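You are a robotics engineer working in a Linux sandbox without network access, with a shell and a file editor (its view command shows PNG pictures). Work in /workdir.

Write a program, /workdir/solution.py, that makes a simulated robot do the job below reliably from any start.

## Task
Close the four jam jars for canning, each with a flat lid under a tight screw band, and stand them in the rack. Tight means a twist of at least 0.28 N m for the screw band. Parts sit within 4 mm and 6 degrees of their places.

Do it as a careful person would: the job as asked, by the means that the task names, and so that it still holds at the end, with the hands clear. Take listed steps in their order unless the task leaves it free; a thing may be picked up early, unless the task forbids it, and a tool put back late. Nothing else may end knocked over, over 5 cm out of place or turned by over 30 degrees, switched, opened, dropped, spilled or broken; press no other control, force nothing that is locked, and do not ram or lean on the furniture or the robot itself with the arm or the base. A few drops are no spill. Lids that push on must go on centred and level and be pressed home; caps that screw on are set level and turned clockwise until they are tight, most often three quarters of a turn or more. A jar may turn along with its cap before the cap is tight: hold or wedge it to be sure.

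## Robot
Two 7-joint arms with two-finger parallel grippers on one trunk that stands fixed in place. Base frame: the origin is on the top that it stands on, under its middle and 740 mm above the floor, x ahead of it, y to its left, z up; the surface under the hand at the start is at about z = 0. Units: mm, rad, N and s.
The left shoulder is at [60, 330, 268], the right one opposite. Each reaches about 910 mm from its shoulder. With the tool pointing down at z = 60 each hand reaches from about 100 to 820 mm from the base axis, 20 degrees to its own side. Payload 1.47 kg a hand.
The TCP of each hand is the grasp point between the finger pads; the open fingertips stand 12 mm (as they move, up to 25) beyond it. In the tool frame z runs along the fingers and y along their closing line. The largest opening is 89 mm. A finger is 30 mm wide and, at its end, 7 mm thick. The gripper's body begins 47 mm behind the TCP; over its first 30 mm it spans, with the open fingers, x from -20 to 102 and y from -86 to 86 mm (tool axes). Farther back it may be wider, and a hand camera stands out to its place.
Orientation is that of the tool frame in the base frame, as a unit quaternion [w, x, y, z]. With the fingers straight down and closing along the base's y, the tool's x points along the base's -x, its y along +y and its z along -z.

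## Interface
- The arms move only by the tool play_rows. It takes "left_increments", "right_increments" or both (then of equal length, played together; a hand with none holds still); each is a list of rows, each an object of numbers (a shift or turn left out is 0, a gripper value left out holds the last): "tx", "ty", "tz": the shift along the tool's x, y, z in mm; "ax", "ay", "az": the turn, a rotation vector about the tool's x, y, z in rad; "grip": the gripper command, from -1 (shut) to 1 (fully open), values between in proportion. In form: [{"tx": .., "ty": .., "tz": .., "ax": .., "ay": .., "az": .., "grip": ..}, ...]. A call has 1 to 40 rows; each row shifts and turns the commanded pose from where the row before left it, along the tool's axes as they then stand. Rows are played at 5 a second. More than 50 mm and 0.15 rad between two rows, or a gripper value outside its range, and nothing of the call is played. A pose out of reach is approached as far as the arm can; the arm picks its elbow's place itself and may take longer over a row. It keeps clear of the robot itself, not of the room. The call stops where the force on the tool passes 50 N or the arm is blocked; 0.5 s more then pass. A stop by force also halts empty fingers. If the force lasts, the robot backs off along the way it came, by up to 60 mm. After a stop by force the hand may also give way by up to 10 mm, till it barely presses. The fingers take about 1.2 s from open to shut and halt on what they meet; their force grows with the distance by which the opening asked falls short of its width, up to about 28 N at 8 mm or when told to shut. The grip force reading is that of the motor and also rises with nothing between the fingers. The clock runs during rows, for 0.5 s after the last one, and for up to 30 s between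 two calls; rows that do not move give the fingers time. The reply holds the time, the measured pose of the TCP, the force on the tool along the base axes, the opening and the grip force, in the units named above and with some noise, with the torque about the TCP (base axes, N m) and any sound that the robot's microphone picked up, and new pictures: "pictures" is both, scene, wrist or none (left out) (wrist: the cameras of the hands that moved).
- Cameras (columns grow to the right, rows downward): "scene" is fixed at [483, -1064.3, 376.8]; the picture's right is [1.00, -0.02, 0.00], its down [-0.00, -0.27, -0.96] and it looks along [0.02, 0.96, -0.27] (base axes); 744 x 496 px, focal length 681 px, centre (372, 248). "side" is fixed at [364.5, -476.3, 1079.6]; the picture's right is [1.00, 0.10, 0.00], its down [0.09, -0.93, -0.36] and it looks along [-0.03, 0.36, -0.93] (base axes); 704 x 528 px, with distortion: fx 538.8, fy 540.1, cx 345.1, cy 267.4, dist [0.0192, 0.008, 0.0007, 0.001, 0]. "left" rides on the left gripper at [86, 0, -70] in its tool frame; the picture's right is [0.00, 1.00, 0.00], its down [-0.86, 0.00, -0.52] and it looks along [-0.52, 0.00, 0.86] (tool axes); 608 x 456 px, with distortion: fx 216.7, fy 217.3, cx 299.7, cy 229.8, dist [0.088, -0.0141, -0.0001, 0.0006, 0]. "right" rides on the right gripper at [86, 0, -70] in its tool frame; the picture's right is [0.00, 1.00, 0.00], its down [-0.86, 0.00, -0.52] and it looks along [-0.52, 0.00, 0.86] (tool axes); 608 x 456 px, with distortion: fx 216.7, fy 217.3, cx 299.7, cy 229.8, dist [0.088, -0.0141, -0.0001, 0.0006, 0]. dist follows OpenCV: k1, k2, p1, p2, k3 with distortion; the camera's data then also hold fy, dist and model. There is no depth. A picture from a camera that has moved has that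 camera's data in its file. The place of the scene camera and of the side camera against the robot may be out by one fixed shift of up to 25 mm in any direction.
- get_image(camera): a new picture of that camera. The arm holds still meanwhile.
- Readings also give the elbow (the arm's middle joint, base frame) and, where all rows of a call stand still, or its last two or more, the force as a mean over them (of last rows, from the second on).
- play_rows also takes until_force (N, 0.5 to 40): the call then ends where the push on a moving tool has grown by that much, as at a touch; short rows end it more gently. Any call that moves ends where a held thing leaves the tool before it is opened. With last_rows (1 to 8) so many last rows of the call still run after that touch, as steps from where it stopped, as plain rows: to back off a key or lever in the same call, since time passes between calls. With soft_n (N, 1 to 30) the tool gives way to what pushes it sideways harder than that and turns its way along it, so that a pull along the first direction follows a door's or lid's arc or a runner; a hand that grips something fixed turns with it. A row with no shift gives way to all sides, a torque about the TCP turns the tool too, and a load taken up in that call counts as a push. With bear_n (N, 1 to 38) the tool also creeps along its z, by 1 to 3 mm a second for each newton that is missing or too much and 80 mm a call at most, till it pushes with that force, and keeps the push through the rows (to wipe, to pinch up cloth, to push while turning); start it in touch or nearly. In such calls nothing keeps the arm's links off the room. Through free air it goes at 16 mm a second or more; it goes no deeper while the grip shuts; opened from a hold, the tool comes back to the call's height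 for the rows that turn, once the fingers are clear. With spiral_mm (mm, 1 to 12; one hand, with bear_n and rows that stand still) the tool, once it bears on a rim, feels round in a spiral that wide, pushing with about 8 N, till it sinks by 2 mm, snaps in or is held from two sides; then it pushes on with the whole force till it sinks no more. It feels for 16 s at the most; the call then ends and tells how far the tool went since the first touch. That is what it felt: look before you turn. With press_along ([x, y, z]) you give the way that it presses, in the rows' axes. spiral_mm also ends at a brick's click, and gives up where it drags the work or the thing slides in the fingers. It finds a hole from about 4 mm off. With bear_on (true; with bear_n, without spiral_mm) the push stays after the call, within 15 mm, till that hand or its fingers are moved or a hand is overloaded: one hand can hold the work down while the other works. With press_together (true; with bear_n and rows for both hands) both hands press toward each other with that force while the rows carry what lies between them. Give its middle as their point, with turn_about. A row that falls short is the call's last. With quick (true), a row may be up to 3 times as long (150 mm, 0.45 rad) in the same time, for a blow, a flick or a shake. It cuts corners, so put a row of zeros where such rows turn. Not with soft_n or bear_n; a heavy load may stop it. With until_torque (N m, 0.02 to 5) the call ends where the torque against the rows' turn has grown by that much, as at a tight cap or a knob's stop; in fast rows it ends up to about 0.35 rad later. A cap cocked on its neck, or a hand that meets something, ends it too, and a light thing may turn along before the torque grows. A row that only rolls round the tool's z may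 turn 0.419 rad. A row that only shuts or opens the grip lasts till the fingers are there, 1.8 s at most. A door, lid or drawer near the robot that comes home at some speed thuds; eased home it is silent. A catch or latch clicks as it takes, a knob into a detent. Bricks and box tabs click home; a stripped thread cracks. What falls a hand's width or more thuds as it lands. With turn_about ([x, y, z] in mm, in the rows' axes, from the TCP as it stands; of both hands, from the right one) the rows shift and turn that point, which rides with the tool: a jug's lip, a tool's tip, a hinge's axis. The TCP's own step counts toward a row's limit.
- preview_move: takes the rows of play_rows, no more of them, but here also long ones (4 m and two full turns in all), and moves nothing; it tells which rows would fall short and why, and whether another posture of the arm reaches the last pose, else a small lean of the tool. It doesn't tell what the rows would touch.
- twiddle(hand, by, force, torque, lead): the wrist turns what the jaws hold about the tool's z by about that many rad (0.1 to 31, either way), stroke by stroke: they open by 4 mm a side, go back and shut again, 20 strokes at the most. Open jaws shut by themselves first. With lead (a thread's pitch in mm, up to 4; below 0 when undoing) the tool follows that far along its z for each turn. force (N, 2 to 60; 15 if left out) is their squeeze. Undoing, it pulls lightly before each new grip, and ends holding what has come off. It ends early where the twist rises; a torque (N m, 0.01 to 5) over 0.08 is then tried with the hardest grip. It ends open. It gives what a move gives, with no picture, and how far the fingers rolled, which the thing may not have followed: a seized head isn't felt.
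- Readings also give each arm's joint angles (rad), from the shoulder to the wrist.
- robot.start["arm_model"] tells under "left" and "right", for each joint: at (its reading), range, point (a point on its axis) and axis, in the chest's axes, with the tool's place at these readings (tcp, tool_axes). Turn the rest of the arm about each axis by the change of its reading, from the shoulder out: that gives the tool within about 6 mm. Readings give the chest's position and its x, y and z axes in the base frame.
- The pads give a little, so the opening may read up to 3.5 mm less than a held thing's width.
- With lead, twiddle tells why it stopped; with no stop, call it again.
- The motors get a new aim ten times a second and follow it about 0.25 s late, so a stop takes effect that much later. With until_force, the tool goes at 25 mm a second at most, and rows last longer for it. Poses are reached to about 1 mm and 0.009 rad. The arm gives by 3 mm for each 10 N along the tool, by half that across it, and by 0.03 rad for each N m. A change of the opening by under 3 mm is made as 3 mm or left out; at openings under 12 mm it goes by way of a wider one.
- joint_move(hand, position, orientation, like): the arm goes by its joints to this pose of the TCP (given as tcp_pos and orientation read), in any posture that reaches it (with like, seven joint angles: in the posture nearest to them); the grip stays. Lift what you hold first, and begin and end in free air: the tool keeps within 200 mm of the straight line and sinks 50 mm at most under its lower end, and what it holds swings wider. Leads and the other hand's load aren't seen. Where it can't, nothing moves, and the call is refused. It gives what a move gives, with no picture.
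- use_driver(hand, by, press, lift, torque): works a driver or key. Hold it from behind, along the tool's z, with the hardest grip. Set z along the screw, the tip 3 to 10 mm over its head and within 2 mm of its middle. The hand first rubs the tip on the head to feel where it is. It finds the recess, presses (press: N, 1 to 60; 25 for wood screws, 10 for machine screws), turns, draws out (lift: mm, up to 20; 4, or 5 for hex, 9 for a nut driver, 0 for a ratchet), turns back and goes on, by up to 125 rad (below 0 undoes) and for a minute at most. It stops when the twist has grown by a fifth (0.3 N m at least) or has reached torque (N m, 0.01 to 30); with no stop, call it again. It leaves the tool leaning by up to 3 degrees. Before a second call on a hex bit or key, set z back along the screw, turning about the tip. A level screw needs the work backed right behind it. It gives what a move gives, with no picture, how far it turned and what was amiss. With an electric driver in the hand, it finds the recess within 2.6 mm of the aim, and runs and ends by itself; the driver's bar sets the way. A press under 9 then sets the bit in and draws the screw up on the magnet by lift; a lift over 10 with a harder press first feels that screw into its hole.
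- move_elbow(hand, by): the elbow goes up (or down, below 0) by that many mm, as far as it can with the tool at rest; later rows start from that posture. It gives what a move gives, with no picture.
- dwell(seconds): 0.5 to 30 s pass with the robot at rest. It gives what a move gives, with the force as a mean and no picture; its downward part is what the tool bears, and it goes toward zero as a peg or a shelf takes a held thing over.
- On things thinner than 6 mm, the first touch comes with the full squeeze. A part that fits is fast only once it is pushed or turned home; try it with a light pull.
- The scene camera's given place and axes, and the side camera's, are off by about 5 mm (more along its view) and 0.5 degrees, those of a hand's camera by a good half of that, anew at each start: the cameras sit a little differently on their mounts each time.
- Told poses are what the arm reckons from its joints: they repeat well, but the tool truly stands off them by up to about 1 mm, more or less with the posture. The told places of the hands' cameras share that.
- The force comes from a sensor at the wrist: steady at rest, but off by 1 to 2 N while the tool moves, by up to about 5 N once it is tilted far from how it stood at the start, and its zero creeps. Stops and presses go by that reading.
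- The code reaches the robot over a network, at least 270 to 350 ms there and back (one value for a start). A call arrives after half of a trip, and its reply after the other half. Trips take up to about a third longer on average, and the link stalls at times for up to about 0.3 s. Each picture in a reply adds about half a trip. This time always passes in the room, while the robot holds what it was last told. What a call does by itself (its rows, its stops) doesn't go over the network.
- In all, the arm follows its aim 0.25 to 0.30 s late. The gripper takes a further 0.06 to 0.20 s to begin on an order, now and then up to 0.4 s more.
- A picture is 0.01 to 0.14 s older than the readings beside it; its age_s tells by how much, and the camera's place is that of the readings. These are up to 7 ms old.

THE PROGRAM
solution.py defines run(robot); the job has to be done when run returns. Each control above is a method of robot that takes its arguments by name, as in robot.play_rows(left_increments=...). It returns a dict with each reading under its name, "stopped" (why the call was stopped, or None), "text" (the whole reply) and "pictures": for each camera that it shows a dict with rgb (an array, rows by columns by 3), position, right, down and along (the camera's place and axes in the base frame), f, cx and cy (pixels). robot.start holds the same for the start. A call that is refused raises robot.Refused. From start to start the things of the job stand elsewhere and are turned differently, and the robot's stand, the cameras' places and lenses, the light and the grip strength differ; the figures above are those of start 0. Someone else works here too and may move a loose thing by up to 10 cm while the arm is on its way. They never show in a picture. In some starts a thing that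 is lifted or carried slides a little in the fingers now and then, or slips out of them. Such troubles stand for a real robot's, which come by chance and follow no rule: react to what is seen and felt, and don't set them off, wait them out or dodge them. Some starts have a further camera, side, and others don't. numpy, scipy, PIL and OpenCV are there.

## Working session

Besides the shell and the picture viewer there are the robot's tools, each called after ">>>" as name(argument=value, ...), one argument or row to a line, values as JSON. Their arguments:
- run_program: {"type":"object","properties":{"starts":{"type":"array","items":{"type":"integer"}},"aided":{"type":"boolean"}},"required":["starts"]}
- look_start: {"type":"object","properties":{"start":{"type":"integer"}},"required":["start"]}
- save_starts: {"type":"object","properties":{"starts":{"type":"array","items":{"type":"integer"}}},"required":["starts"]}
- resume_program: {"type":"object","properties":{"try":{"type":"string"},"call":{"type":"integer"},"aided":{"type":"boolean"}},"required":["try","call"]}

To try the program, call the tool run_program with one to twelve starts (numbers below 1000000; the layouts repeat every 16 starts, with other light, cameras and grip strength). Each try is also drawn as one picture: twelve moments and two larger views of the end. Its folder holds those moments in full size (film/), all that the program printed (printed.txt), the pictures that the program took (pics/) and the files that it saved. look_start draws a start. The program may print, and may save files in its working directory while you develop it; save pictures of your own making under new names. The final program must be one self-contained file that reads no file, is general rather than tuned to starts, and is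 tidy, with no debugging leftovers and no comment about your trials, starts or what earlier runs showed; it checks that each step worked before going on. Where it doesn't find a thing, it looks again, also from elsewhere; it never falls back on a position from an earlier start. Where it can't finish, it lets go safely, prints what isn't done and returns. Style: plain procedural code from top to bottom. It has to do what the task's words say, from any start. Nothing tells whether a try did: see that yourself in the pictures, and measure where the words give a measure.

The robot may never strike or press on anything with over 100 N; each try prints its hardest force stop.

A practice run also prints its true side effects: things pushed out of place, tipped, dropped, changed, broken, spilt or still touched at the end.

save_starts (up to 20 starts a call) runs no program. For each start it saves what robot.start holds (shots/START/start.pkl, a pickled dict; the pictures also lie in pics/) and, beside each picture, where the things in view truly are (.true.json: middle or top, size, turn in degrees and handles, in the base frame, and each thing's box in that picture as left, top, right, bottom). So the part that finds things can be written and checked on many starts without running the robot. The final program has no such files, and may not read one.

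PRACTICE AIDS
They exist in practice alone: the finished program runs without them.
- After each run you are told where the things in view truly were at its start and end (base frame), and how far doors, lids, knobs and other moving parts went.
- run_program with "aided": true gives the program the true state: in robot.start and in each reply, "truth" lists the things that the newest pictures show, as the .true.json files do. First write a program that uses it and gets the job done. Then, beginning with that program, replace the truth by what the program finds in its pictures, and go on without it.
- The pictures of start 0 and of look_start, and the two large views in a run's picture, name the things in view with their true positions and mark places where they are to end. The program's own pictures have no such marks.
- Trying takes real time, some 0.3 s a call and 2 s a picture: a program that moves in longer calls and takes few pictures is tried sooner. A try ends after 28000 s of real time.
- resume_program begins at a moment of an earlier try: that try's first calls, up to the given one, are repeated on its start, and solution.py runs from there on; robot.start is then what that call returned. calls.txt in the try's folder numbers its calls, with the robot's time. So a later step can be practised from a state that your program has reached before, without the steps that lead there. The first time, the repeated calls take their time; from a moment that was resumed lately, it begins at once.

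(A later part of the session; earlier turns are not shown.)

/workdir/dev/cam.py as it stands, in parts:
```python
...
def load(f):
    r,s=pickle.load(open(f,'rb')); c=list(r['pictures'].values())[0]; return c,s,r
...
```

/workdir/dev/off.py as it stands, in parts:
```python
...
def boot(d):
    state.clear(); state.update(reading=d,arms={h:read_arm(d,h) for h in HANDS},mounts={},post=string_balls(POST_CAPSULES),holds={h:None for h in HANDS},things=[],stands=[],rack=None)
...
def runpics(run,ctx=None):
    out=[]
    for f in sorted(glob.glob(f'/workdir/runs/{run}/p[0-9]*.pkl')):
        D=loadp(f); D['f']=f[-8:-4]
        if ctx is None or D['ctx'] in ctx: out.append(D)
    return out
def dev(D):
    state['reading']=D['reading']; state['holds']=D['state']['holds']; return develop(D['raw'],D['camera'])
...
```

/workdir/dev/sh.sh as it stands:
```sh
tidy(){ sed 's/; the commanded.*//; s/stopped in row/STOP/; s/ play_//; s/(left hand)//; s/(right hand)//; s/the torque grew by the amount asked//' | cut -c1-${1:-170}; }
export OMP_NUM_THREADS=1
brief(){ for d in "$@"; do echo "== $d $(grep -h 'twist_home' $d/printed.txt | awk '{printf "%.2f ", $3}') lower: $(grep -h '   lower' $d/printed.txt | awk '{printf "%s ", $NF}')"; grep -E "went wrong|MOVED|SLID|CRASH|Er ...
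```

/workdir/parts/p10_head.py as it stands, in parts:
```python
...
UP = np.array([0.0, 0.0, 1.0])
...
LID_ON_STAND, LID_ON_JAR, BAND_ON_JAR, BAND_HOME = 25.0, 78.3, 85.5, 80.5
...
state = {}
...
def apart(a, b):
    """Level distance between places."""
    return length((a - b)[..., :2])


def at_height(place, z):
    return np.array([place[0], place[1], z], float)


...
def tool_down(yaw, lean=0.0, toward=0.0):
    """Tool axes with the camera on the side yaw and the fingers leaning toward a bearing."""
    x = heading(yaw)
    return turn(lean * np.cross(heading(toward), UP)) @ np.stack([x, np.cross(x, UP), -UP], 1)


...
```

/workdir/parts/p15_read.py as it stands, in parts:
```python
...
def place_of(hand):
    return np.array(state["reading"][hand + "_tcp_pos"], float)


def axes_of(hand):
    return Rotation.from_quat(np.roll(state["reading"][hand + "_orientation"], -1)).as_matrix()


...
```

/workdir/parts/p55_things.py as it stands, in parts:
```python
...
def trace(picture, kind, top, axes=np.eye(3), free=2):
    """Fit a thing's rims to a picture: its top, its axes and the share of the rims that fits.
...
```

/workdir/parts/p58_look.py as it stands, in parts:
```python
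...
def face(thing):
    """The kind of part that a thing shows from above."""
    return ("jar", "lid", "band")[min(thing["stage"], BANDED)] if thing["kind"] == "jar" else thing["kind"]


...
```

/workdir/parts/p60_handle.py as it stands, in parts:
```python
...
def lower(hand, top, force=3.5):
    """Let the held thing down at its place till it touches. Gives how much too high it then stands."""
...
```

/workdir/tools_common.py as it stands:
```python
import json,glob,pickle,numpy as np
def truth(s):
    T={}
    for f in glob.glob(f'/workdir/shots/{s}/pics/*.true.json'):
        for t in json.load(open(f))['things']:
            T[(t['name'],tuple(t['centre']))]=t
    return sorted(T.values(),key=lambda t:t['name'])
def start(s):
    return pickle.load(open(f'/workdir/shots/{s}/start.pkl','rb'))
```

```bash
cd /workdir && cat dev/off.py dev/fake.py dev/t_look.py dev/mont.py
```

```text
import sys,os,glob,time; sys.path[:0]=['/workdir/dev','/workdir']
from tools_common import *; from mont import mont
for f in sorted(glob.glob('/workdir/parts/p*.py')): exec(compile(open(f).read(),f,'exec'))
np.set_printoptions(precision=2,suppress=True,linewidth=170)
KIND={'flat lid':'lid','screw band':'band','strawberry jam jar':'jar'}
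def boot(d):
    state.clear(); state.update(reading=d,arms={h:read_arm(d,h) for h in HANDS},mounts={},post=string_balls(POST_CAPSULES),holds={h:None for h in HANDS},things=[],stands=[],rack=None)
def true_room(T):
    L=[t for t in T if t['name']=='leaflet'][0]; lids=[t for t in T if t['name']=='flat lid']
    C=np.mean([t['centre'] for t in lids],0)*[1,1,0]; n=heading(np.radians(lids[0]['yaw'])+np.pi/2)
    return np.array([*L['centre'][:2],np.radians(L['yaw'])]),(n,n@C+460),C
def true_things(T):
    return [dict(kind=KIND.get(t['name'],'jar'),top=at_height(t['centre'],{'lid':25,'band':14.5,'jar':76}[KIND.get(t['name'],'jar')]),fails=0,shifts=0,stage=0) for t in T if t['name'] in KIND or 'jar' in t['name']]
def true_rack(T):
    R=[t for t in T if 'rack' in t['name']][0]; return np.array([*R['centre'][:2],np.radians(R['yaw'])])
def true_world(s):
    boot(start(s)); T=truth(s); state['leaflet'],state['wall'],_=true_room(T)
    state['things']=true_things(T); state['rack']=true_rack(T)
    state['stands']=[(at_height(t['top'],20),28) for t in lying('lid')]
    state['rests']={h:find_rest(h) for h in HANDS}
def loadp(f):
    D=pickle.load(open(f,'rb')); D['raw']['rgb']=cv2.imdecode(D['raw']['rgb'],1); return D
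def runpics(run,ctx=None):
    out=[]
    for f in sorted(glob.glob(f'/workdir/runs/{run}/p[0-9]*.pkl')):
        D=loadp(f); D['f']=f[-8:-4]
        if ctx is None or D['ctx'] in ctx: out.append(D)
    return out
def dev(D):
    state['reading']=D['reading']; state['holds']=D['state']['holds']; return develop(D['raw'],D['camera'])
def truths(D):
    """(kind, top centre, tilt) of true things in a logged picture"""
    out=[]
    for t in D['truth'] or []:
        k=t['name'].split()[-1]
        if k in RADIUS: out.append((k,at_height(t['centre'],t['foot_top_z'][1]),t['tilt']))
    return out
def startpics(s,cams=('left','right')):
    d=start(s); boot(d); return [develop(d['pictures'][c],c) for c in cams if c in d['pictures']]
def run7(s,ctx=None):
    true_world(s); state['mounts']=pickle.load(open('/workdir/dev/mounts007.pkl','rb'))[s]; return runpics(f'007_start{s}',ctx)
def crop(P,c,half=65,k=3,circles=()):
    u,v=project(P,np.array([c]))[0].round().astype(int); im=cv2.copyMakeBorder(P['rgb'],300,300,300,300,0)[v+300-half:v+300+half,u+300-half:u+300+half]
    im=cv2.resize(im,None,fx=k,fy=k,interpolation=cv2.INTER_CUBIC)
    for pts in circles:
        for q in (project(P,pts)-[u-half,v-half]+.5)*k-.5: cv2.circle(im,(int(round(q[0])),int(round(q[1]))),1,(0,255,255),-1)
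    return im
circ=lambda c,r,n=24:c+r*heading(np.arange(n)*2*np.pi/n)
"""kinematic dry run of the planner with perfect knowledge"""
import off; from off import *
class Fake:
    class Refused(Exception): pass
    def __init__(s,d): s.r={k:v for k,v in d.items() if k!='pictures'}; s.r['stopped']=None; s.n=0; s.tw=0; s.minroom=99; s.log=[]
    def set(s,h,q):
        p,R,_=forward(h,q); s.r=dict(s.r); s.r[h+'_joint angles']=np.ravel(q); s.r[h+'_tcp_pos']=p[0]; s.r[h+'_orientation']=np.roll(Rotation.from_matrix(R[0]).as_quat(),1)
    def joint_move(s,hand,like,**k): s.set(hand,np.array(like)); s.r['stopped']=None; s.n+=1; return s.r
    def preview_move(s,**k): return {'text':'ok'}
    def dwell(s,**k):
        for h in HANDS:
            H=state['holds'][h]; s.r[h+'_mean force']=[0,0,-2.3 if H and H['thing']['kind']=='jar' else 0]; s.r[h+'_torque']=[0,0,s.tw]
        return s.r
    def play_rows(s,until_force=None,until_torque=None,**k):
        h='left' if 'left_increments' in k else 'right'; rows=k[h+'_increments']; s.r['stopped']=None
        if 'grip' in rows[0]:
            w=(rows[0]['grip']+1)*44.5
            s.r[h+'_gripper_width']=w if w>60 else 53.2 if w>1 else 59.; s.tw=0
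            return s.r
        p,R=state['aims'][h]; q=joints(h)
        if until_force==3.5: rows=rows[:7]; s.r['stopped']='force'
        if until_torque==0.15: s.tw=.45; s.r['stopped']='torque'
        for r in rows:
            p=p+R@[r['tx'],r['ty'],r['tz']]; R=R@turn([r['ax'],r['ay'],r['az']]); q,ok=solve(h,p[None],R[None],q)
        s.set(h,q[0]); s.r[h+'_torque']=[0,0,s.tw]; return s.r
off.look=lambda hand,target:True
off.pinpoint=lambda *a:True
off.snap=lambda h:None
LOG=[]
def spy(name,f):
    g=getattr(off,name)
    def w(*a):
        LOG.append(f(*a)); return g(*a)
    setattr(off,name,w)
xy=lambda t:'%d,%d'%tuple(t['top'][:2])
spy('take',lambda h,t,l:f"{h[0].upper()}:{t['kind']}({xy(t)}){'@%.1f'%l if l else ''}")
spy('put_lid',lambda h,j:f'>({xy(j)})'); spy('run_band_down',lambda h,j:'>screw'); spy('tighten',lambda h:'>T'); spy('stow',lambda h,r:'>rack\n   '); spy('set_aside',lambda h:'>ASIDE')
def dry(s,edit=None,quiet=False):
    true_world(s); n,o=state['wall']; state['wall']=(n,o+10)
    if edit: edit()
    state['rests']={h:find_rest(h) for h in HANDS}
    F=Fake(start(s)); state.update(robot=F,aims={},jar=None,busy=None,footprints=np.array([t['top'] for t in lying()]))
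    for h in HANDS: F.set(h,state['rests'][h])
    state['reading']=F.r; LOG.clear(); t=time.time(); err=''
    try:
        for k in range(45):
            held=[h for h in HANDS if state['holds'][h]]
            if held: off.use_load(held[0])
            elif all(j['stage']==RACKED for j in lying('jar')): break
            else: off.take_next()
        else: err='LOOP'
    except Trouble as e: err='TROUBLE '+str(e)
    if err or not quiet: print(s,err,f'{time.time()-t:.0f}s moves {F.n}\n   ',' '.join(LOG),flush=True)
    return err
if __name__=='__main__':
    for s in map(int,sys.argv[1:]): dry(s)
import sys; sys.path.insert(0,'/workdir/dev')
import off; from off import *
_t=off.trace; LOG=[]
def tr(P,k,top,axes=np.eye(3),free=2):
    r=_t(P,k,top,axes,free); LOG.append((k,free,top,axes,r)); return r
off.trace=tr
R={}
for s in range(8):
    for D in run7(s,('put_lid','take','run_band_down','stow','set_aside','tighten')):
        P=dev(D); h=D['camera']; state.update({k:D['state'][k] for k in('things','rack')}); off.snap=lambda h:P
        for j in lying('jar'):
            if j['stage']==RACKED: j['ring']=int(apart(ring_top(slice(None)),j['top']).argmin())
        hold=state['holds'][h]; o=hold and hold['offset'].copy(); t=D['target']; top=isinstance(t,dict) and t['top'].copy(); LOG.clear(); t0=time.time(); r0=state['rack']
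        try: calm=look(h,t)
        except Trouble as e: print(s,D['f'],D['ctx'],'TROUBLE',e); continue
        if not calm: print(s,D['f'],D['ctx'],'not calm',hold and hold['lean'])
        R.setdefault('time',[]).append([time.time()-t0])
        if hold:
            k,_,a,ax,(b,bx,q)=LOG[0]; R.setdefault('held '+k+str(hold['thing'].get('stage','')),[]).append([*((b-a)@ax),np.degrees(bx[:,2]@ax[:,0]),q,*(hold['offset']-o)[::2]])
        if top is not False:
            b,bx,q=_t(P,face(t),t['top'],free=5); R.setdefault('target '+t['kind']+str(t.get('stage','')),[]).append([apart(top,t['top']),_t(P,face(t),t['top'])[2],b[2]-top[2],np.degrees(np.arccos(bx[2,2])),q,max(_t(P,face(t),t['top']+d*axes_of(h)[:,1])[2] for d in (-70,-30,30,70))])
        if t=='rack': R.setdefault('rack',[]).append([apart(r0,state['rack']),np.degrees(r0[2]-state['rack'][2])])
for k,v in sorted(R.items()): v=np.array(v); print(k,len(v),'\n  mean',v.mean(0),'\n  min ',v.min(0),'\n  max ',v.max(0))
import sys
from PIL import Image, ImageDraw
def mont(files,out,cols=3,scale=1.0,crop=None):
    ims=[]
    for f in files:
        im=Image.open(f).convert('RGB') if isinstance(f,str) else Image.fromarray(f)
        if crop: im=im.crop(crop)
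        im=im.resize((int(im.width*scale),int(im.height*scale)),Image.LANCZOS)
        if isinstance(f,str): ImageDraw.Draw(im).text((3,3),f.split('/')[-1],fill=(0,255,255))
        ims.append(im)
    w=max(i.width for i in ims);h=max(i.height for i in ims)
    W=Image.new('RGB',(w*min(cols,len(ims)),h*((len(ims)+cols-1)//cols)))
    for k,i in enumerate(ims): W.paste(i,((k%cols)*w,(k//cols)*h))
    W.save(out)
if __name__=='__main__':
    mont(sys.argv[3:],'/workdir/view/m.png',int(sys.argv[1]),float(sys.argv[2]))
```

```bash
cd /workdir && ls runs | head -40 && source dev/sh.sh && for s in 33 35 38 39; do echo == $s; grep -h STOCK runs/010_start$s/printed.txt | cut -c1-420 | head -4; done
```

```text
002_start4
003_start4
004_start4
006_start20
006_start4
007_start0
007_start1
007_start2
007_start3
007_start4
007_start5
007_start6
007_start7
008_start7
009_start32
009_start33
009_start34
009_start36
010_start32
010_start33
010_start34
010_start35
010_start36
010_start37
010_start38
010_start39
== 33
   STOCK True jar1[656, 18, 78] jar[353, -150, 76] band[221, -18, 14] jar[230, -132, 76] lid[110, -48, 25] jar[584, -84, 76] lid[689, -48, 25] lid[110, 48, 25] band[797, -108, 14] lid[689, 48, 25] jar[611, 171, 76] band[836, 33, 14] band[-1, 207, 14] rack [397.5  79.5   0. ] leaflet [421. 337.   0.] wall (array([0., 1., 0.]), np.float64(477.2768514010193))
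== 35
   STOCK True jar1[164, -36, 78] jar1[224, 21, 78] band[464, -519, 14] jar[482, -348, 76] jar[302, -375, 76] band[614, -525, 14] lid[524, -450, 25] band[140, -222, 14] jar[221, 108, 76] lid[185, 24, 25] lid[590, -381, 25] lid[116, -45, 25] jar[-55, -150, 76] band[71, 171, 14] rack [ 379.8 -201.7    0.8] leaflet [523.   39.   -0.8] wall (array([0.7, 0.7, 0. ]), np.float64(550.077245916935))
== 38
   STOCK True jar[374, 261, 76] jar1[149, -171, 78] band[236, -306, 14] band[482, 408, 14] jar1[86, -117, 78] lid[452, 309, 25] band[593, 144, 14] lid[521, 243, 25] jar[200, -114, 76] band[146, -228, 14] jar[680, 378, 76] lid[47, -99, 25] lid[113, -168, 25] rack [287.2  58.9  -0.5] leaflet [ 547.  -166.    -2.4] wall (array([ 0.7, -0.7,  0. ]), np.float64(625.1513637401675))
   STOCK True jar1[77, -75, 78] jar1[428, 276, 78] lid[44, -99, 25] jar[368, 252, 76] band[482, 405, 14] lid[452, 309, 25] band[593, 144, 14] jar[194, -108, 76] lid[116, -165, 25] band[146, -225, 14] lid[518, 240, 25] band[233, -306, 14] rack [285.8  59.5  -0.5] leaflet [ 547.  -166.    -2.4] wall (array([ 0.7, -0.7,  0. ]), np.float64(625.1513637401675))
   STOCK True jar1[428, 276, 78] jar1[71, -69, 78] lid[452, 309, 25] lid[44, -99, 25] jar[368, 252, 76] band[482, 405, 14] band[593, 144, 14] lid[116, -165, 25] jar[194, -111, 76] lid[518, 240, 25] band[143, -228, 14] band[233, -306, 14] rack [285.9  60.   -0.5] leaflet [ 547.  -166.    -2.4] wall (array([ 0.7, -0.7,  0. ]), np.float64(625.1513637401675))
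   STOCK True jar1[428, 276, 78] jar1[71, -69, 78] lid[452, 309, 25] jar[368, 252, 76] lid[44, -99, 25] band[482, 405, 14] band[593, 144, 14] lid[518, 240, 25] lid[116, -168, 25] jar[194, -111, 76] band[146, -225, 14] band[233, -306, 14] rack [285.6  59.7  -0.5] leaflet [ 547.  -166.    -2.4] wall (array([ 0.7, -0.7,  0. ]), np.float64(625.1513637401675))
== 39
   STOCK True band[677, -564, 14] jar1[224, 27, 78] lid[524, -450, 25] lid[185, 27, 25] band[674, -423, 14] jar[281, -339, 76] lid[116, -42, 25] jar[242, 132, 76] lid[593, -384, 25] jar[449, -363, 76] band[149, -246, 14] jar[572, -276, 76] band[95, 180, 14] rack [ 352.5 -149.6   -0.6] leaflet [668.  -56.   -0.8] wall (array([0.7, 0.7, 0. ]), np.float64(563.9794938971871))
   STOCK True jar1[236, 135, 78] jar4[290, -161, 88] jar4[365, -212, 88] jar4[415, -138, 88] lid[326, -237, 5] lid[422, -300, 5] band[146, -246, 14] rack [ 352.8 -149.5   -0.6] leaflet [668.  -56.   -0.8] wall (array([0.7, 0.7, 0. ]), np.float64(563.9794938971871))
   STOCK True jar1[236, 135, 78] jar4[290, -161, 88] jar4[365, -212, 88] jar4[415, -138, 88] lid[326, -237, 5] band[152, -189, 14] lid[422, -300, 5] rack [ 352.8 -149.5   -0.6] leaflet [668.  -56.   -0.8] wall (array([0.7, 0.7, 0. ]), np.float64(563.9794938971871))
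```

```bash
cd /workdir && source dev/sh.sh && ls runs/010_start33 | head -20; N=14 W=170 brief runs/010_start3[3589]; cat tools_common.py
```

```text
calls.txt
film
film.png
p001.pkl
p002.pkl
p003.pkl
p004.pkl
p005.pkl
p006.pkl
p007.pkl
p008.pkl
p009.pkl
p010.pkl
p011.pkl
p012.pkl
p013.pkl
p014.pkl
p015.pkl
p016.pkl
p017.pkl
== runs/010_start33  lower: 3.0 
      1    SLID [-2.6 -0.   8.3] by [-2.6  0.   0. ] lean 0.00 [('band', array([-0.5, -0.1, 15.5]), 0, -86.0)]
     13 A step went wrong: the jar is not where it was
      1    SLID [-1.5  0.   4.1] by [-0.7  0.  -4.2] lean 0.00 [('band', array([-1.2,  0. , 12. ]), 0, -86.0)]
      7 A step went wrong: the jar is not where it was
      1 Not done: 4 of the jars are not closed tight and standing in the rack.
== runs/010_start35  lower: 0.3 
      1    SLID [-2.7  0.   8.5] by [-2.7  0.   0. ] lean 0.00 [('band', array([-1. ,  0.3, 15.6]), 0, 169.0)]
     20 A step went wrong: the jar is not where it was
      1 Not done: 4 of the jars are not closed tight and standing in the rack.
== runs/010_start38 0.62 0.56 0.59 0.44 0.60 0.59 0.38 0.44 0.58  lower: 1.5 0.2 -0.0 1.6 -0.1 1.9 2.7 0.3 -0.0 0.3 0.2 -2.2 -0.5 1.7 3.9 0.8 0.8 1.8 0.5 0.8 
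      4 A step went wrong: the jar is not where it was
      1 A step went wrong: the fingers missed the jar
      1    SLID [1.6 0.  6.8] by [ 2.1  0.  -2. ] lean 0.00 [('lid', array([ 1.6, -0.3, 13. ]), 0, 41.0), ('jar', array([ 1.6, -0.3, 51. ]), 0, 102.0), ('band', array([ 1.6, -0.3
      1 A step went wrong: the jar is not where it was
      1    SLID [  7.8   0.  -22.3] by [ 1.1  0.  -2.5] lean 0.20 [('jar', array([-1.7,  0.5, 16.1]), 0, -33.0)]
      1    SLID [-2.3  0.  16.7] by [0.1 0.  1.1] lean 0.84 [('band', array([-7.2,  0.2, 21.4]), 0, 32.0)]
      1    SLID [ 3.8 -0.   8.8] by [3.5 0.  0. ] lean 0.00 [('jar', array([ 0.1, -0.3, 54.7]), 1, 114.0), ('lid', array([ 0.1, -0.3, 16.7]), 1, -58.0), ('band', array([ 1. , -0.
     14 A step went wrong: no band is to be seen
      1 Not done: 3 of the jars are not closed tight and standing in the rack.
== runs/010_start39 0.46 0.52 0.58 0.46  lower: 3.1 0.1 1.5 0.4 0.5 0.0 -0.2 -0.2 -0.4 -0.3 0.5 1.2 0.1 3.3 3.2 3.1 0.5 -0.1 0.1 
      2 A step went wrong: the jar is not where it was
      1    SLID [1.3 0.  6. ] by [ 1.3  0.  -2.1] lean -0.05 [('band', array([ 0.4,  0.4, 14.7]), 0, -12.0)]
      1 A step went wrong: the jar is not where it was
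      1   [107] joint_move l REFUSED it found no way there; nothing moved [ 361. -117.  204.] [1.23, 0.86, 0.27, 1.32, -1.2, 2.06, -0.77]
      1   [109] joint_move l REFUSED it found no way there; nothing moved [ 361. -117.  204.] [1.23, 0.86, 0.27, 1.32, -1.2, 2.06, -0.77]
      1 A step went wrong: the left hand cannot get at the place
      1   [112] joint_move l REFUSED it found no way there; nothing moved [ 361. -117.  204.] [1.23, 0.86, 0.27, 1.32, -1.2, 2.06, -0.77]
      1   [114] joint_move l REFUSED it found no way there; nothing moved [ 361. -117.  204.] [1.23, 0.86, 0.27, 1.32, -1.2, 2.06, -0.77]
      1 A step went wrong: the left hand cannot get at the place
      1    SLID [4.4 0.  6. ] by [ 5.8  0.  -2.9] lean 0.00 [('jar', array([ 3.7,  0.1, 53.5]), 1, 95.0), ('lid', array([ 3.7, -0.1, 15.5]), 1, 78.0), ('band', array([ 3.9,  0.9,
      1    SLID [ 3.6 -0.  10.5] by [-0.8 -0.   4.5] lean 0.00 [('jar', array([ 2.5, -0. , 52.9]), 1, 127.0), ('lid', array([ 2.4,  0. , 14.9]), 1, 109.0), ('band', array([ 2.4, 
      1   [197] joint_move l REFUSED it found no way there; nothing moved [344. -90. 204.] [1.18, 0.48, 0.33, 1.95, -1.35, 1.73, -0.67]
      1   [199] joint_move l REFUSED it found no way there; nothing moved [344. -90. 204.] [1.18, 0.48, 0.33, 1.95, -1.35, 1.73, -0.67]
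      1 A step went wrong: the left hand cannot get at the place
import json,glob,pickle,numpy as np
def truth(s):
    T={}
    for f in glob.glob(f'/workdir/shots/{s}/pics/*.true.json'):
        for t in json.load(open(f))['things']:
            T[(t['name'],tuple(t['centre']))]=t
    return sorted(T.values(),key=lambda t:t['name'])
def start(s):
    return pickle.load(open(f'/workdir/shots/{s}/start.pkl','rb'))
```

```bash
cd /workdir && source dev/sh.sh
cat >> dev/off.py <<'E'
def runlog(run,ctx=None):
    """logged pictures of a real-vision run, with the state set for each"""
    boot(pickle.load(open(f'/workdir/runs/{run}/start.pkl','rb')))
    Ds=runpics(run); mounts=Ds[-1]['state']['mounts']; last=Ds[-1]['state']
    for D in Ds:
        if ctx is None or D['ctx'] in ctx:
            state.update(D['state']); state.update(mounts=mounts,leaflet=last['leaflet'],wall=last['wall']); yield D,dev(D)
E
cat > dev/t_inhand.py <<'E'
import sys; sys.path.insert(0,'/workdir/dev')
import off; from off import *
for s in (32,34,36,37,39,38):
  n=0
  for D,P in runlog(f'010_start{s}',('run_band_down',)):
    h=D['camera']; H=state['holds'][h]
    if not H: continue
    place,tool=place_of(h),axes_of(h); k=face(H['thing'])
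    T=[t for t in D['truth'] if t['name'].endswith(k) and apart(np.array(t['centre']),place)<20]
    if not T: continue
    tt=np.array(T[0]['centre'])+7.25*UP; up=-tool[:,2]; level=np.stack([np.cross(tool[:,1],up),tool[:,1],up],1)
    known=place+tool@H['offset']
    a=trace(P,k,known,level); b=trace(P,k,known,level,4); c=trace(P,k,known,level,3)
    J=[t for t in D['truth'] if t['name'].endswith('lid') and apart(np.array(t['centre']),D['target']['top'])<20]
    G=[t for t in D['truth'] if t['name'].endswith('jar') and apart(np.array(t['centre']),D['target']['top'])<20]
    if not J or not G: continue
    jt=at_height(J[0]['centre'],LID_ON_JAR); j=trace(P,'lid',jt); j3=trace(P,'lid',jt,free=3)
    print(s,D['f'],h[0],'known',(known-tt)@tool,'fix',((a[0]-tt)@tool)[:2],'z',((c[0]-tt)@tool)[::2],'ztilt',((b[0]-tt)@tool)[::2],'%.1f'%np.degrees(b[1][:,2]@level[:,0]),'| lid',((j[0]-jt)@tool)[:2],((j3[0]-jt)@tool)[::2],'lid-jar',((jt-G[0]['centre'])@tool)[:2])
E
python dev/t_inhand.py
```

```text
32 p019 r known [ 0.48 -0.04  0.15] fix [-0.89 -0.14] z [-0.05 -0.4 ] ztilt [-0.61  0.24] -0.8 | lid [-0.3  -0.43] [-0.29 -0.07] lid-jar [-2.24  0.83]
32 p029 r known [-0.72 -0.1  -0.15] fix [-1.11  0.19] z [-0.89 -0.29] ztilt [-1.18  0.06] -0.4 | lid [-0.67  0.44] [-0.64 -0.08] lid-jar [-0.73 -0.52]
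32 p044 l known [0.58 0.26 0.35] fix [-1.97 -0.1 ] z [-0.42 -0.84] ztilt [-1.   -0.17] -0.7 | lid [-1.04 -0.68] [-0.98 -0.3 ] lid-jar [-0.05  0.06]
32 p054 r known [-1.12 -0.4   0.25] fix [-2.55 -0.54] z [-1.78 -0.36] ztilt [-1.5  -0.37] -0.4 | lid [-0.56 -0.23] [-0.64  0.29] lid-jar [-0.08 -0.  ]
34 p021 l known [ 0.49  0.03 -0.35] fix [-0.24  0.66] z [ 0.95 -1.24] ztilt [ 0.35 -0.58] -0.6 | lid [0.68 1.69] [0.63 0.17] lid-jar [-0.84  0.47]
34 p030 l known [ 0.75  0.29 -0.25] fix [0.11 0.38] z [-0.04 -0.1 ] ztilt [-0.06 -0.12] 0.1 | lid [-0.06  0.86] [-0.08  0.07] lid-jar [-0.83 -0.56]
34 p038 l known [0.5  0.47 1.25] fix [-2.22  0.11] z [-1.01  0.13] ztilt [-0.96  0.06] 0.1 | lid [-0.19  0.99] [-0.2  0.1] lid-jar [-0.18  0.16]
34 p039 l known [-1.03  0.19  0.95] fix [-0.84  0.28] z [-0.18  0.32] ztilt [-0.22  0.37] -0.1 | lid [-0.02  1.12] [-0.13  0.37] lid-jar [-0.05 -0.06]
34 p040 l known [-2.11 -0.09  0.55] fix [-0.92  0.18] z [-1.04  0.66] ztilt [-0.94  0.56] 0.1 | lid [-0.09  0.5 ] [-0.09  0.02] lid-jar [-0.2   0.93]
34 p050 l known [ 0.14 -0.09  0.15] fix [-1.14  0.82] z [ 0.05 -0.77] ztilt [-0.45 -0.14] -0.7 | lid [-0.18  0.4 ] [-0.2   0.05] lid-jar [0.49 0.92]
34 p051 l known [-1.29  0.24 -0.15] fix [-0.51  0.71] z [ 0.78 -1.17] ztilt [ 0.22 -0.38] -1.1 | lid [0.48 0.88] [0.38 0.31] lid-jar [0.5  0.91]
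34 p052 l known [-0.8  -0.05 -0.25] fix [-1.83  0.59] z [ 0.22 -1.74] ztilt [-0.56 -0.7 ] -1.3 | lid [-0.08  0.48] [-0.11  0.15] lid-jar [1.04 1.76]
34 p053 l known [-1.36  0.13 -0.25] fix [-1.98  0.59] z [ 1.97 -3.04] ztilt [ 0.07 -0.34] -3.4 | lid [0.09 0.88] [-0.   0.3] lid-jar [1.04 1.76]
34 p054 l known [-1.04  0.28 -0.3 ] fix [-1.79  0.2 ] z [-0.22 -2.58] ztilt [-1.66 -0.87] -1.8 | lid [-0.53  0.62] [-0.46 -0.22] lid-jar [0.77 1.29]
36 p021 l known [-1.07  0.4  -0.75] fix [ 0.06 -0.52] z [ 0.72 -1.26] ztilt [ 0.5  -1.02] -0.2 | lid [0.27 0.41] [ 0.31 -0.18] lid-jar [0.1  0.15]
36 p031 r known [-0.76 -0.64 -0.75] fix [ 0.1 -1.7] z [ 0.17 -0.8 ] ztilt [-0.11 -0.36] -0.7 | lid [-0.01 -1.95] [-0.09  0.32] lid-jar [-0.41  1.03]
36 p042 r known [-0.69  0.3   0.15] fix [-1.87 -0.83] z [-0.99 -0.57] ztilt [-0.9 -0.3] -0.8 | lid [ 0.19 -1.01] [0.11 0.29] lid-jar [ 0.36 -1.55]
36 p053 r known [-0.53 -0.82 -0.35] fix [-0.4  -1.73] z [-0.45 -0.31] ztilt [-0.49 -0.1 ] -0.4 | lid [ 0.32 -1.64] [0.2  0.41] lid-jar [-0.07  0.09]
37 p021 r known [ 1.6   0.23 -0.25] fix [-1.31 -0.41] z [-0.46 -0.99] ztilt [-0.59 -0.81] -0.2 | lid [ 0.06 -0.33] [0.01 0.25] lid-jar [-0.32  0.78]
37 p029 r known [1.27 0.04 0.35] fix [-1.92  0.2 ] z [ 0.41 -1.16] ztilt [ 0.09 -0.62] -0.9 | lid [-0.46  0.16] [-0.4  -0.24] lid-jar [1.37 0.67]
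37 p030 r known [-2.61 -0.13  0.35] fix [-3.9   0.23] z [ 3.01 -3.77] ztilt [-0.09 -0.5 ] -3.8 | lid [-0.28  0.9 ] [-0.24 -0.13] lid-jar [ 1.97 -0.62]
37 p031 r known [-0.11  0.23 -0.87] fix [-2.27  0.18] z [ 2.34 -3.64] ztilt [-0.35 -0.7 ] -3.7 | lid [-0.3  0.8] [-0.34  0.08] lid-jar [ 4.62 -0.92]
37 p032 r known [-0.87 -0.15 -1.13] fix [-3.24 -0.27] z [ 6.11 -6.77] ztilt [ 0.6  -0.87] -7.3 | lid [ 0.2  -0.59] [0.21 0.02] lid-jar [ 1.52 -0.52]
37 p042 r known [ 1.23  0.68 -0.65] fix [-0.98  0.6 ] z [-0.61 -0.98] ztilt [-0.59 -0.57] -1.0 | lid [-0.04  0.51] [-0.1   0.36] lid-jar [ 0.2  -1.06]
37 p052 r known [-0.49 -0.09  0.15] fix [-1.4   0.69] z [-0.26 -0.62] ztilt [-0.53 -0.1 ] -0.9 | lid [-0.08  0.3 ] [-0.11  0.07] lid-jar [0.8 0.7]
39 p024 r known [0.26 0.57 0.35] fix [-1.1  -0.15] z [ 1.37 -1.52] ztilt [ 0.13 -0.06] -1.5 | lid [-0.02  0.19] [-0.06  0.19] lid-jar [1.49 0.01]
39 p032 r known [-0.39 -0.33  0.25] fix [-0.51 -0.09] z [ 1.01 -0.84] ztilt [0.39 0.01] -1.1 | lid [-0.    0.15] [-0.07  0.22] lid-jar [0.04 0.07]
39 p042 r known [-0.19 -0.06  0.15] fix [ 0.06 -0.26] z [ 0.69 -0.33] ztilt [0.42 0.19] -0.8 | lid [0.47 0.29] [0.46 0.05] lid-jar [0.03 0.07]
39 p059 r known [-0.12 -0.25 -0.45] fix [-1.29  0.02] z [-1.07 -0.64] ztilt [-1.11 -0.6 ] -0.1 | lid [-0.16  0.93] [-0.16 -0.  ] lid-jar [-0.81 -1.22]
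39 p060 r known [ 2.28  0.05 -1.99] fix [1.42 0.37] z [-0.42 -0.67] ztilt [-0.43 -0.64] -0.0 | lid [-0.25  0.81] [-0.26 -0.05] lid-jar [-2.77 -1.13]
39 p061 r known [ 1.27 -0.74 -1.94] fix [ 2.21 -0.46] z [-0.1   0.04] ztilt [-0.09  0.02] 0.0 | lid [-0.02  0.02] [-0.03  0.07] lid-jar [-1.95 -0.99]
39 p062 r known [ 0.31  0.14 -1.59] fix [0.97 0.14] z [-1.27  0.28] ztilt [-1.17  0.15] 0.2 | lid [-0.27 -0.13] [-0.25 -0.09] lid-jar [-2.11 -0.01]
39 p066 r known [ 0.01 -0.34 -0.15] fix [-0.6  -0.66] z [-0.7  -0.06] ztilt [-0.68 -0.1 ] 0.1 | lid [0.24 0.37] [0.2  0.19] lid-jar [-1.01  0.09]
38 p039 l known [0.35 0.31 0.25] fix [-0.62 -0.33] z [ 0.29 -0.42] ztilt [-0.34  0.29] -0.7 | lid [-0.19 -0.07] [-0.18 -0.13] lid-jar [ 0.01 -0.16]
38 p047 l known [-1.02  0.33 -0.45] fix [-0.06 -0.34] z [-0.55 -0.1 ] ztilt [-0.52 -0.07] -0.1 | lid [-0.33 -0.56] [-0.26 -0.23] lid-jar [0.52 1.42]
38 p100 l known [-0.3  -0.32  0.05] fix [-1.1  -1.46] z [-0.73 -0.3 ] ztilt [-0.99  0.03] -0.4 | lid [ 0.62 -0.55] [ 0.65 -0.18] lid-jar [-1.   -0.17]
38 p111 l known [-0.46  0.15  0.65] fix [-0.64 -0.69] z [ 0.46 -0.23] ztilt [0.32 0.08] -0.5 | lid [ 1.12 -0.61] [1.07 0.26] lid-jar [ 0.67 -0.7 ]
```

```bash
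cd /workdir && source dev/sh.sh
cat > dev/t_inhand2.py <<'E'
import sys; sys.path.insert(0,'/workdir/dev')
import off; from off import *
R=[]
for run in sys.argv[1:]:
  for D,P in runlog(run,('put_lid',)):
    h=D['camera']; H=state['holds'][h]
    if not H: continue
    place,tool=place_of(h),axes_of(h); k=face(H['thing'])
    T=[t for t in D['truth'] if t['name'].endswith(k) and apart(np.array(t['centre']),place)<25 and t['centre'][2]>90]
    if not T: continue
    tt=np.array(T[0]['centre'])+2.5*UP; up=tool @ tool_down(0.0, H["lean"])[2]; level=np.stack([np.cross(tool[:,1],up),tool[:,1],up],1)
    known=place+tool@H['offset']; L=level*[-1,1,-1]
    a=trace(P,k,known,level); b=trace(P,k,known,level,4); c=trace(P,k,known,level,3)
    G=[t for t in D['truth'] if t['name'].endswith('jar') and apart(np.array(t['centre']),D['target']['top'])<20]
    if not G: continue
    jt=at_height(G[0]['centre'],76); j=trace(P,'jar',jt)
    R.append([*(known-tt)@L,*((a[0]-tt)@L)[:2],*((c[0]-tt)@L)[::2],*((b[0]-tt)@L)[::2],np.degrees(b[1][:,2]@level[:,0]),*((j[0]-jt)@L)[:2]])
    print(run[-2:],D['f'],h[0],H['lean'],'known',(known-tt)@L,'fix',((a[0]-tt)@L)[:2],'z',((c[0]-tt)@L)[::2],'ztilt',((b[0]-tt)@L)[::2],'%.1f %.2f'%(np.degrees(b[1][:,2]@level[:,0]),b[2]),'| jar',((j[0]-jt)@L)[:2],'%.2f'%j[2])
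R=np.array(R); print(R.mean(0),'\n',R.std(0))
E
python dev/t_inhand2.py 010_start3{2,4,6,7,8,9}
```

```text
32 p016 r 0.0 known [ 1.4  -0.29 -0.3 ] fix [-0.24  0.26] z [-1.22  0.62] ztilt [-0.98  0.16] 0.8 0.99 | jar [0.63 0.13] 0.65
32 p024 r 0.0 known [ 0.17 -0.64 -0.  ] fix [-0.36 -0.13] z [-0.88  0.49] ztilt [-0.75  0.31] 0.2 0.91 | jar [-0.26  0.18] 0.61
32 p039 r 0.0 known [ 0.42  0.21 -0.5 ] fix [0.35 0.49] z [-1.77  1.32] ztilt [-1.16  0.6 ] 0.8 0.87 | jar [0.2  0.45] 0.62
32 p049 r 0.0 known [ 0.04  0.52 -0.5 ] fix [-0.28  1.36] z [-1.53  0.57] ztilt [-1.44  0.28] 0.7 1.00 | jar [-0.33  0.65] 0.56
34 p018 l 0.0 known [-0.4   0.21 -0.1 ] fix [0.16 0.  ] z [-1.97  1.58] ztilt [-1.44  0.94] 0.8 0.90 | jar [ 0.73 -0.05] 0.59
34 p027 l 0.0 known [-0.12 -0.57 -0.5 ] fix [0.04 0.18] z [-2.17  1.3 ] ztilt [-1.88  0.93] 0.4 0.99 | jar [0.62 0.27] 0.59
34 p035 l 0.0 known [ 0.79 -0.18  0.1 ] fix [0.96 0.22] z [-1.53  2.06] ztilt [-0.66  0.97] 1.2 0.97 | jar [-0.    0.01] 0.70
34 p045 l 0.0 known [ 0.26 -0.21 -0.1 ] fix [-0.62  0.8 ] z [-2.56  1.48] ztilt [-2.03  0.64] 1.3 0.99 | jar [0.42 0.98] 0.65
36 p018 r 0.0 known [-1.03  0.73 -0.4 ] fix [-0.53  0.46] z [-2.38  1.04] ztilt [-1.84  0.34] 0.9 0.95 | jar [-0.14  0.43] 0.70
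36 p026 l 0.0 known [-0.62  0.35  0.2 ] fix [ 0.1  -0.24] z [-1.82  1.77] ztilt [-1.47  1.16] 1.0 0.97 | jar [-0.65  0.53] 0.73
36 p037 r 0.0 known [-2.32  0.81 -0.5 ] fix [0.21 0.85] z [-2.67  1.77] ztilt [-2.07  1.09] 0.9 0.97 | jar [-0.43  0.86] 0.68
36 p048 l 0.0 known [-0.1  -0.41 -0.3 ] fix [-0.03 -0.84] z [-1.58  1.06] ztilt [-1.27  0.53] 0.8 0.99 | jar [-0.17 -0.88] 0.71
37 p018 r 0.0 known [ 0.15 -0.56  0.3 ] fix [-0.12 -0.25] z [-0.77  0.95] ztilt [-0.78  0.97] -0.1 0.94 | jar [ 0.62 -0.33] 0.61
37 p026 r 0.0 known [-0.43 -0.83  0.1 ] fix [ 0.09 -0.11] z [-0.5   0.86] ztilt [-0.62  1.02] -0.2 0.96 | jar [ 0.22 -0.23] 0.72
37 p039 r 0.0 known [ 0.16 -0.13 -0.6 ] fix [-0.01  0.25] z [-0.79  0.2 ] ztilt [-0.45 -0.31] 0.9 1.00 | jar [-0.08 -0.2 ] 0.65
37 p047 r 0.0 known [ 0.36  0.73 -0.5 ] fix [ 0.17 -0.04] z [-0.17 -0.11] ztilt [ 0.22 -0.42] 1.2 0.76 | jar [ 0.35 -1.22] 0.60
38 p036 l -0.2 known [-0.92  0.2  -0.3 ] fix [-1.05 -0.4 ] z [-2.    0.41] ztilt [-1.31 -0.23] 0.6 0.84 | jar [ 0.13 -0.03] 0.59
38 p044 l 0.0 known [-0.87  0.48 -0.  ] fix [0.09 0.3 ] z [-0.81  1.02] ztilt [-0.68  0.83] 0.2 0.97 | jar [0.05 1.07] 0.69
38 p095 l -0.4 known [ 0.27 -0.25 -0.11] fix [0.2  0.67] z [-3.12  1.89] ztilt [-1.7   1.09] 0.5 0.72 | jar [-0.09  0.41] 0.63
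38 p105 l 0.6 known [ 0.15 -0.74  0.22] fix [-0.79 -0.72] z [-1.    1.16] ztilt [-0.2   2.43] -9.6 0.97 | jar [-1.91 -0.22] 0.66
39 p021 r 0.0 known [-0.28  0.01  0.2 ] fix [ 0.01 -0.31] z [-0.16  0.38] ztilt [-0.35  0.64] -0.4 0.92 | jar [ 0.56 -0.26] 0.59
39 p029 r 0.0 known [-0.28  0.13 -0.7 ] fix [ 0.09 -0.76] z [-0.75  0.12] ztilt [-1.07  0.59] -0.6 0.92 | jar [ 0.26 -1.07] 0.69
39 p037 r 0.2 known [0.08 0.67 0.4 ] fix [ 0.06 -0.68] z [-0.46  1.08] ztilt [-0.43  0.8 ] 0.6 0.92 | jar [ 0.23 -0.07] 0.75
39 p047 l 0.0 known [ 1.42  0.18 -0.5 ] fix [ 0.9 -0.8] z [ 2.06 -2.56] ztilt [ 1.14 -1.31] -1.6 0.96 | jar [ 0.54 -0.53] 0.62
[-0.07  0.02 -0.18 -0.02  0.02 -1.27  0.85 -0.97  0.59  0.05  0.06  0.04] 
 [0.76 0.49 0.32 0.44 0.57 1.06 0.91 0.74 0.69 2.12 0.55 0.58]
```

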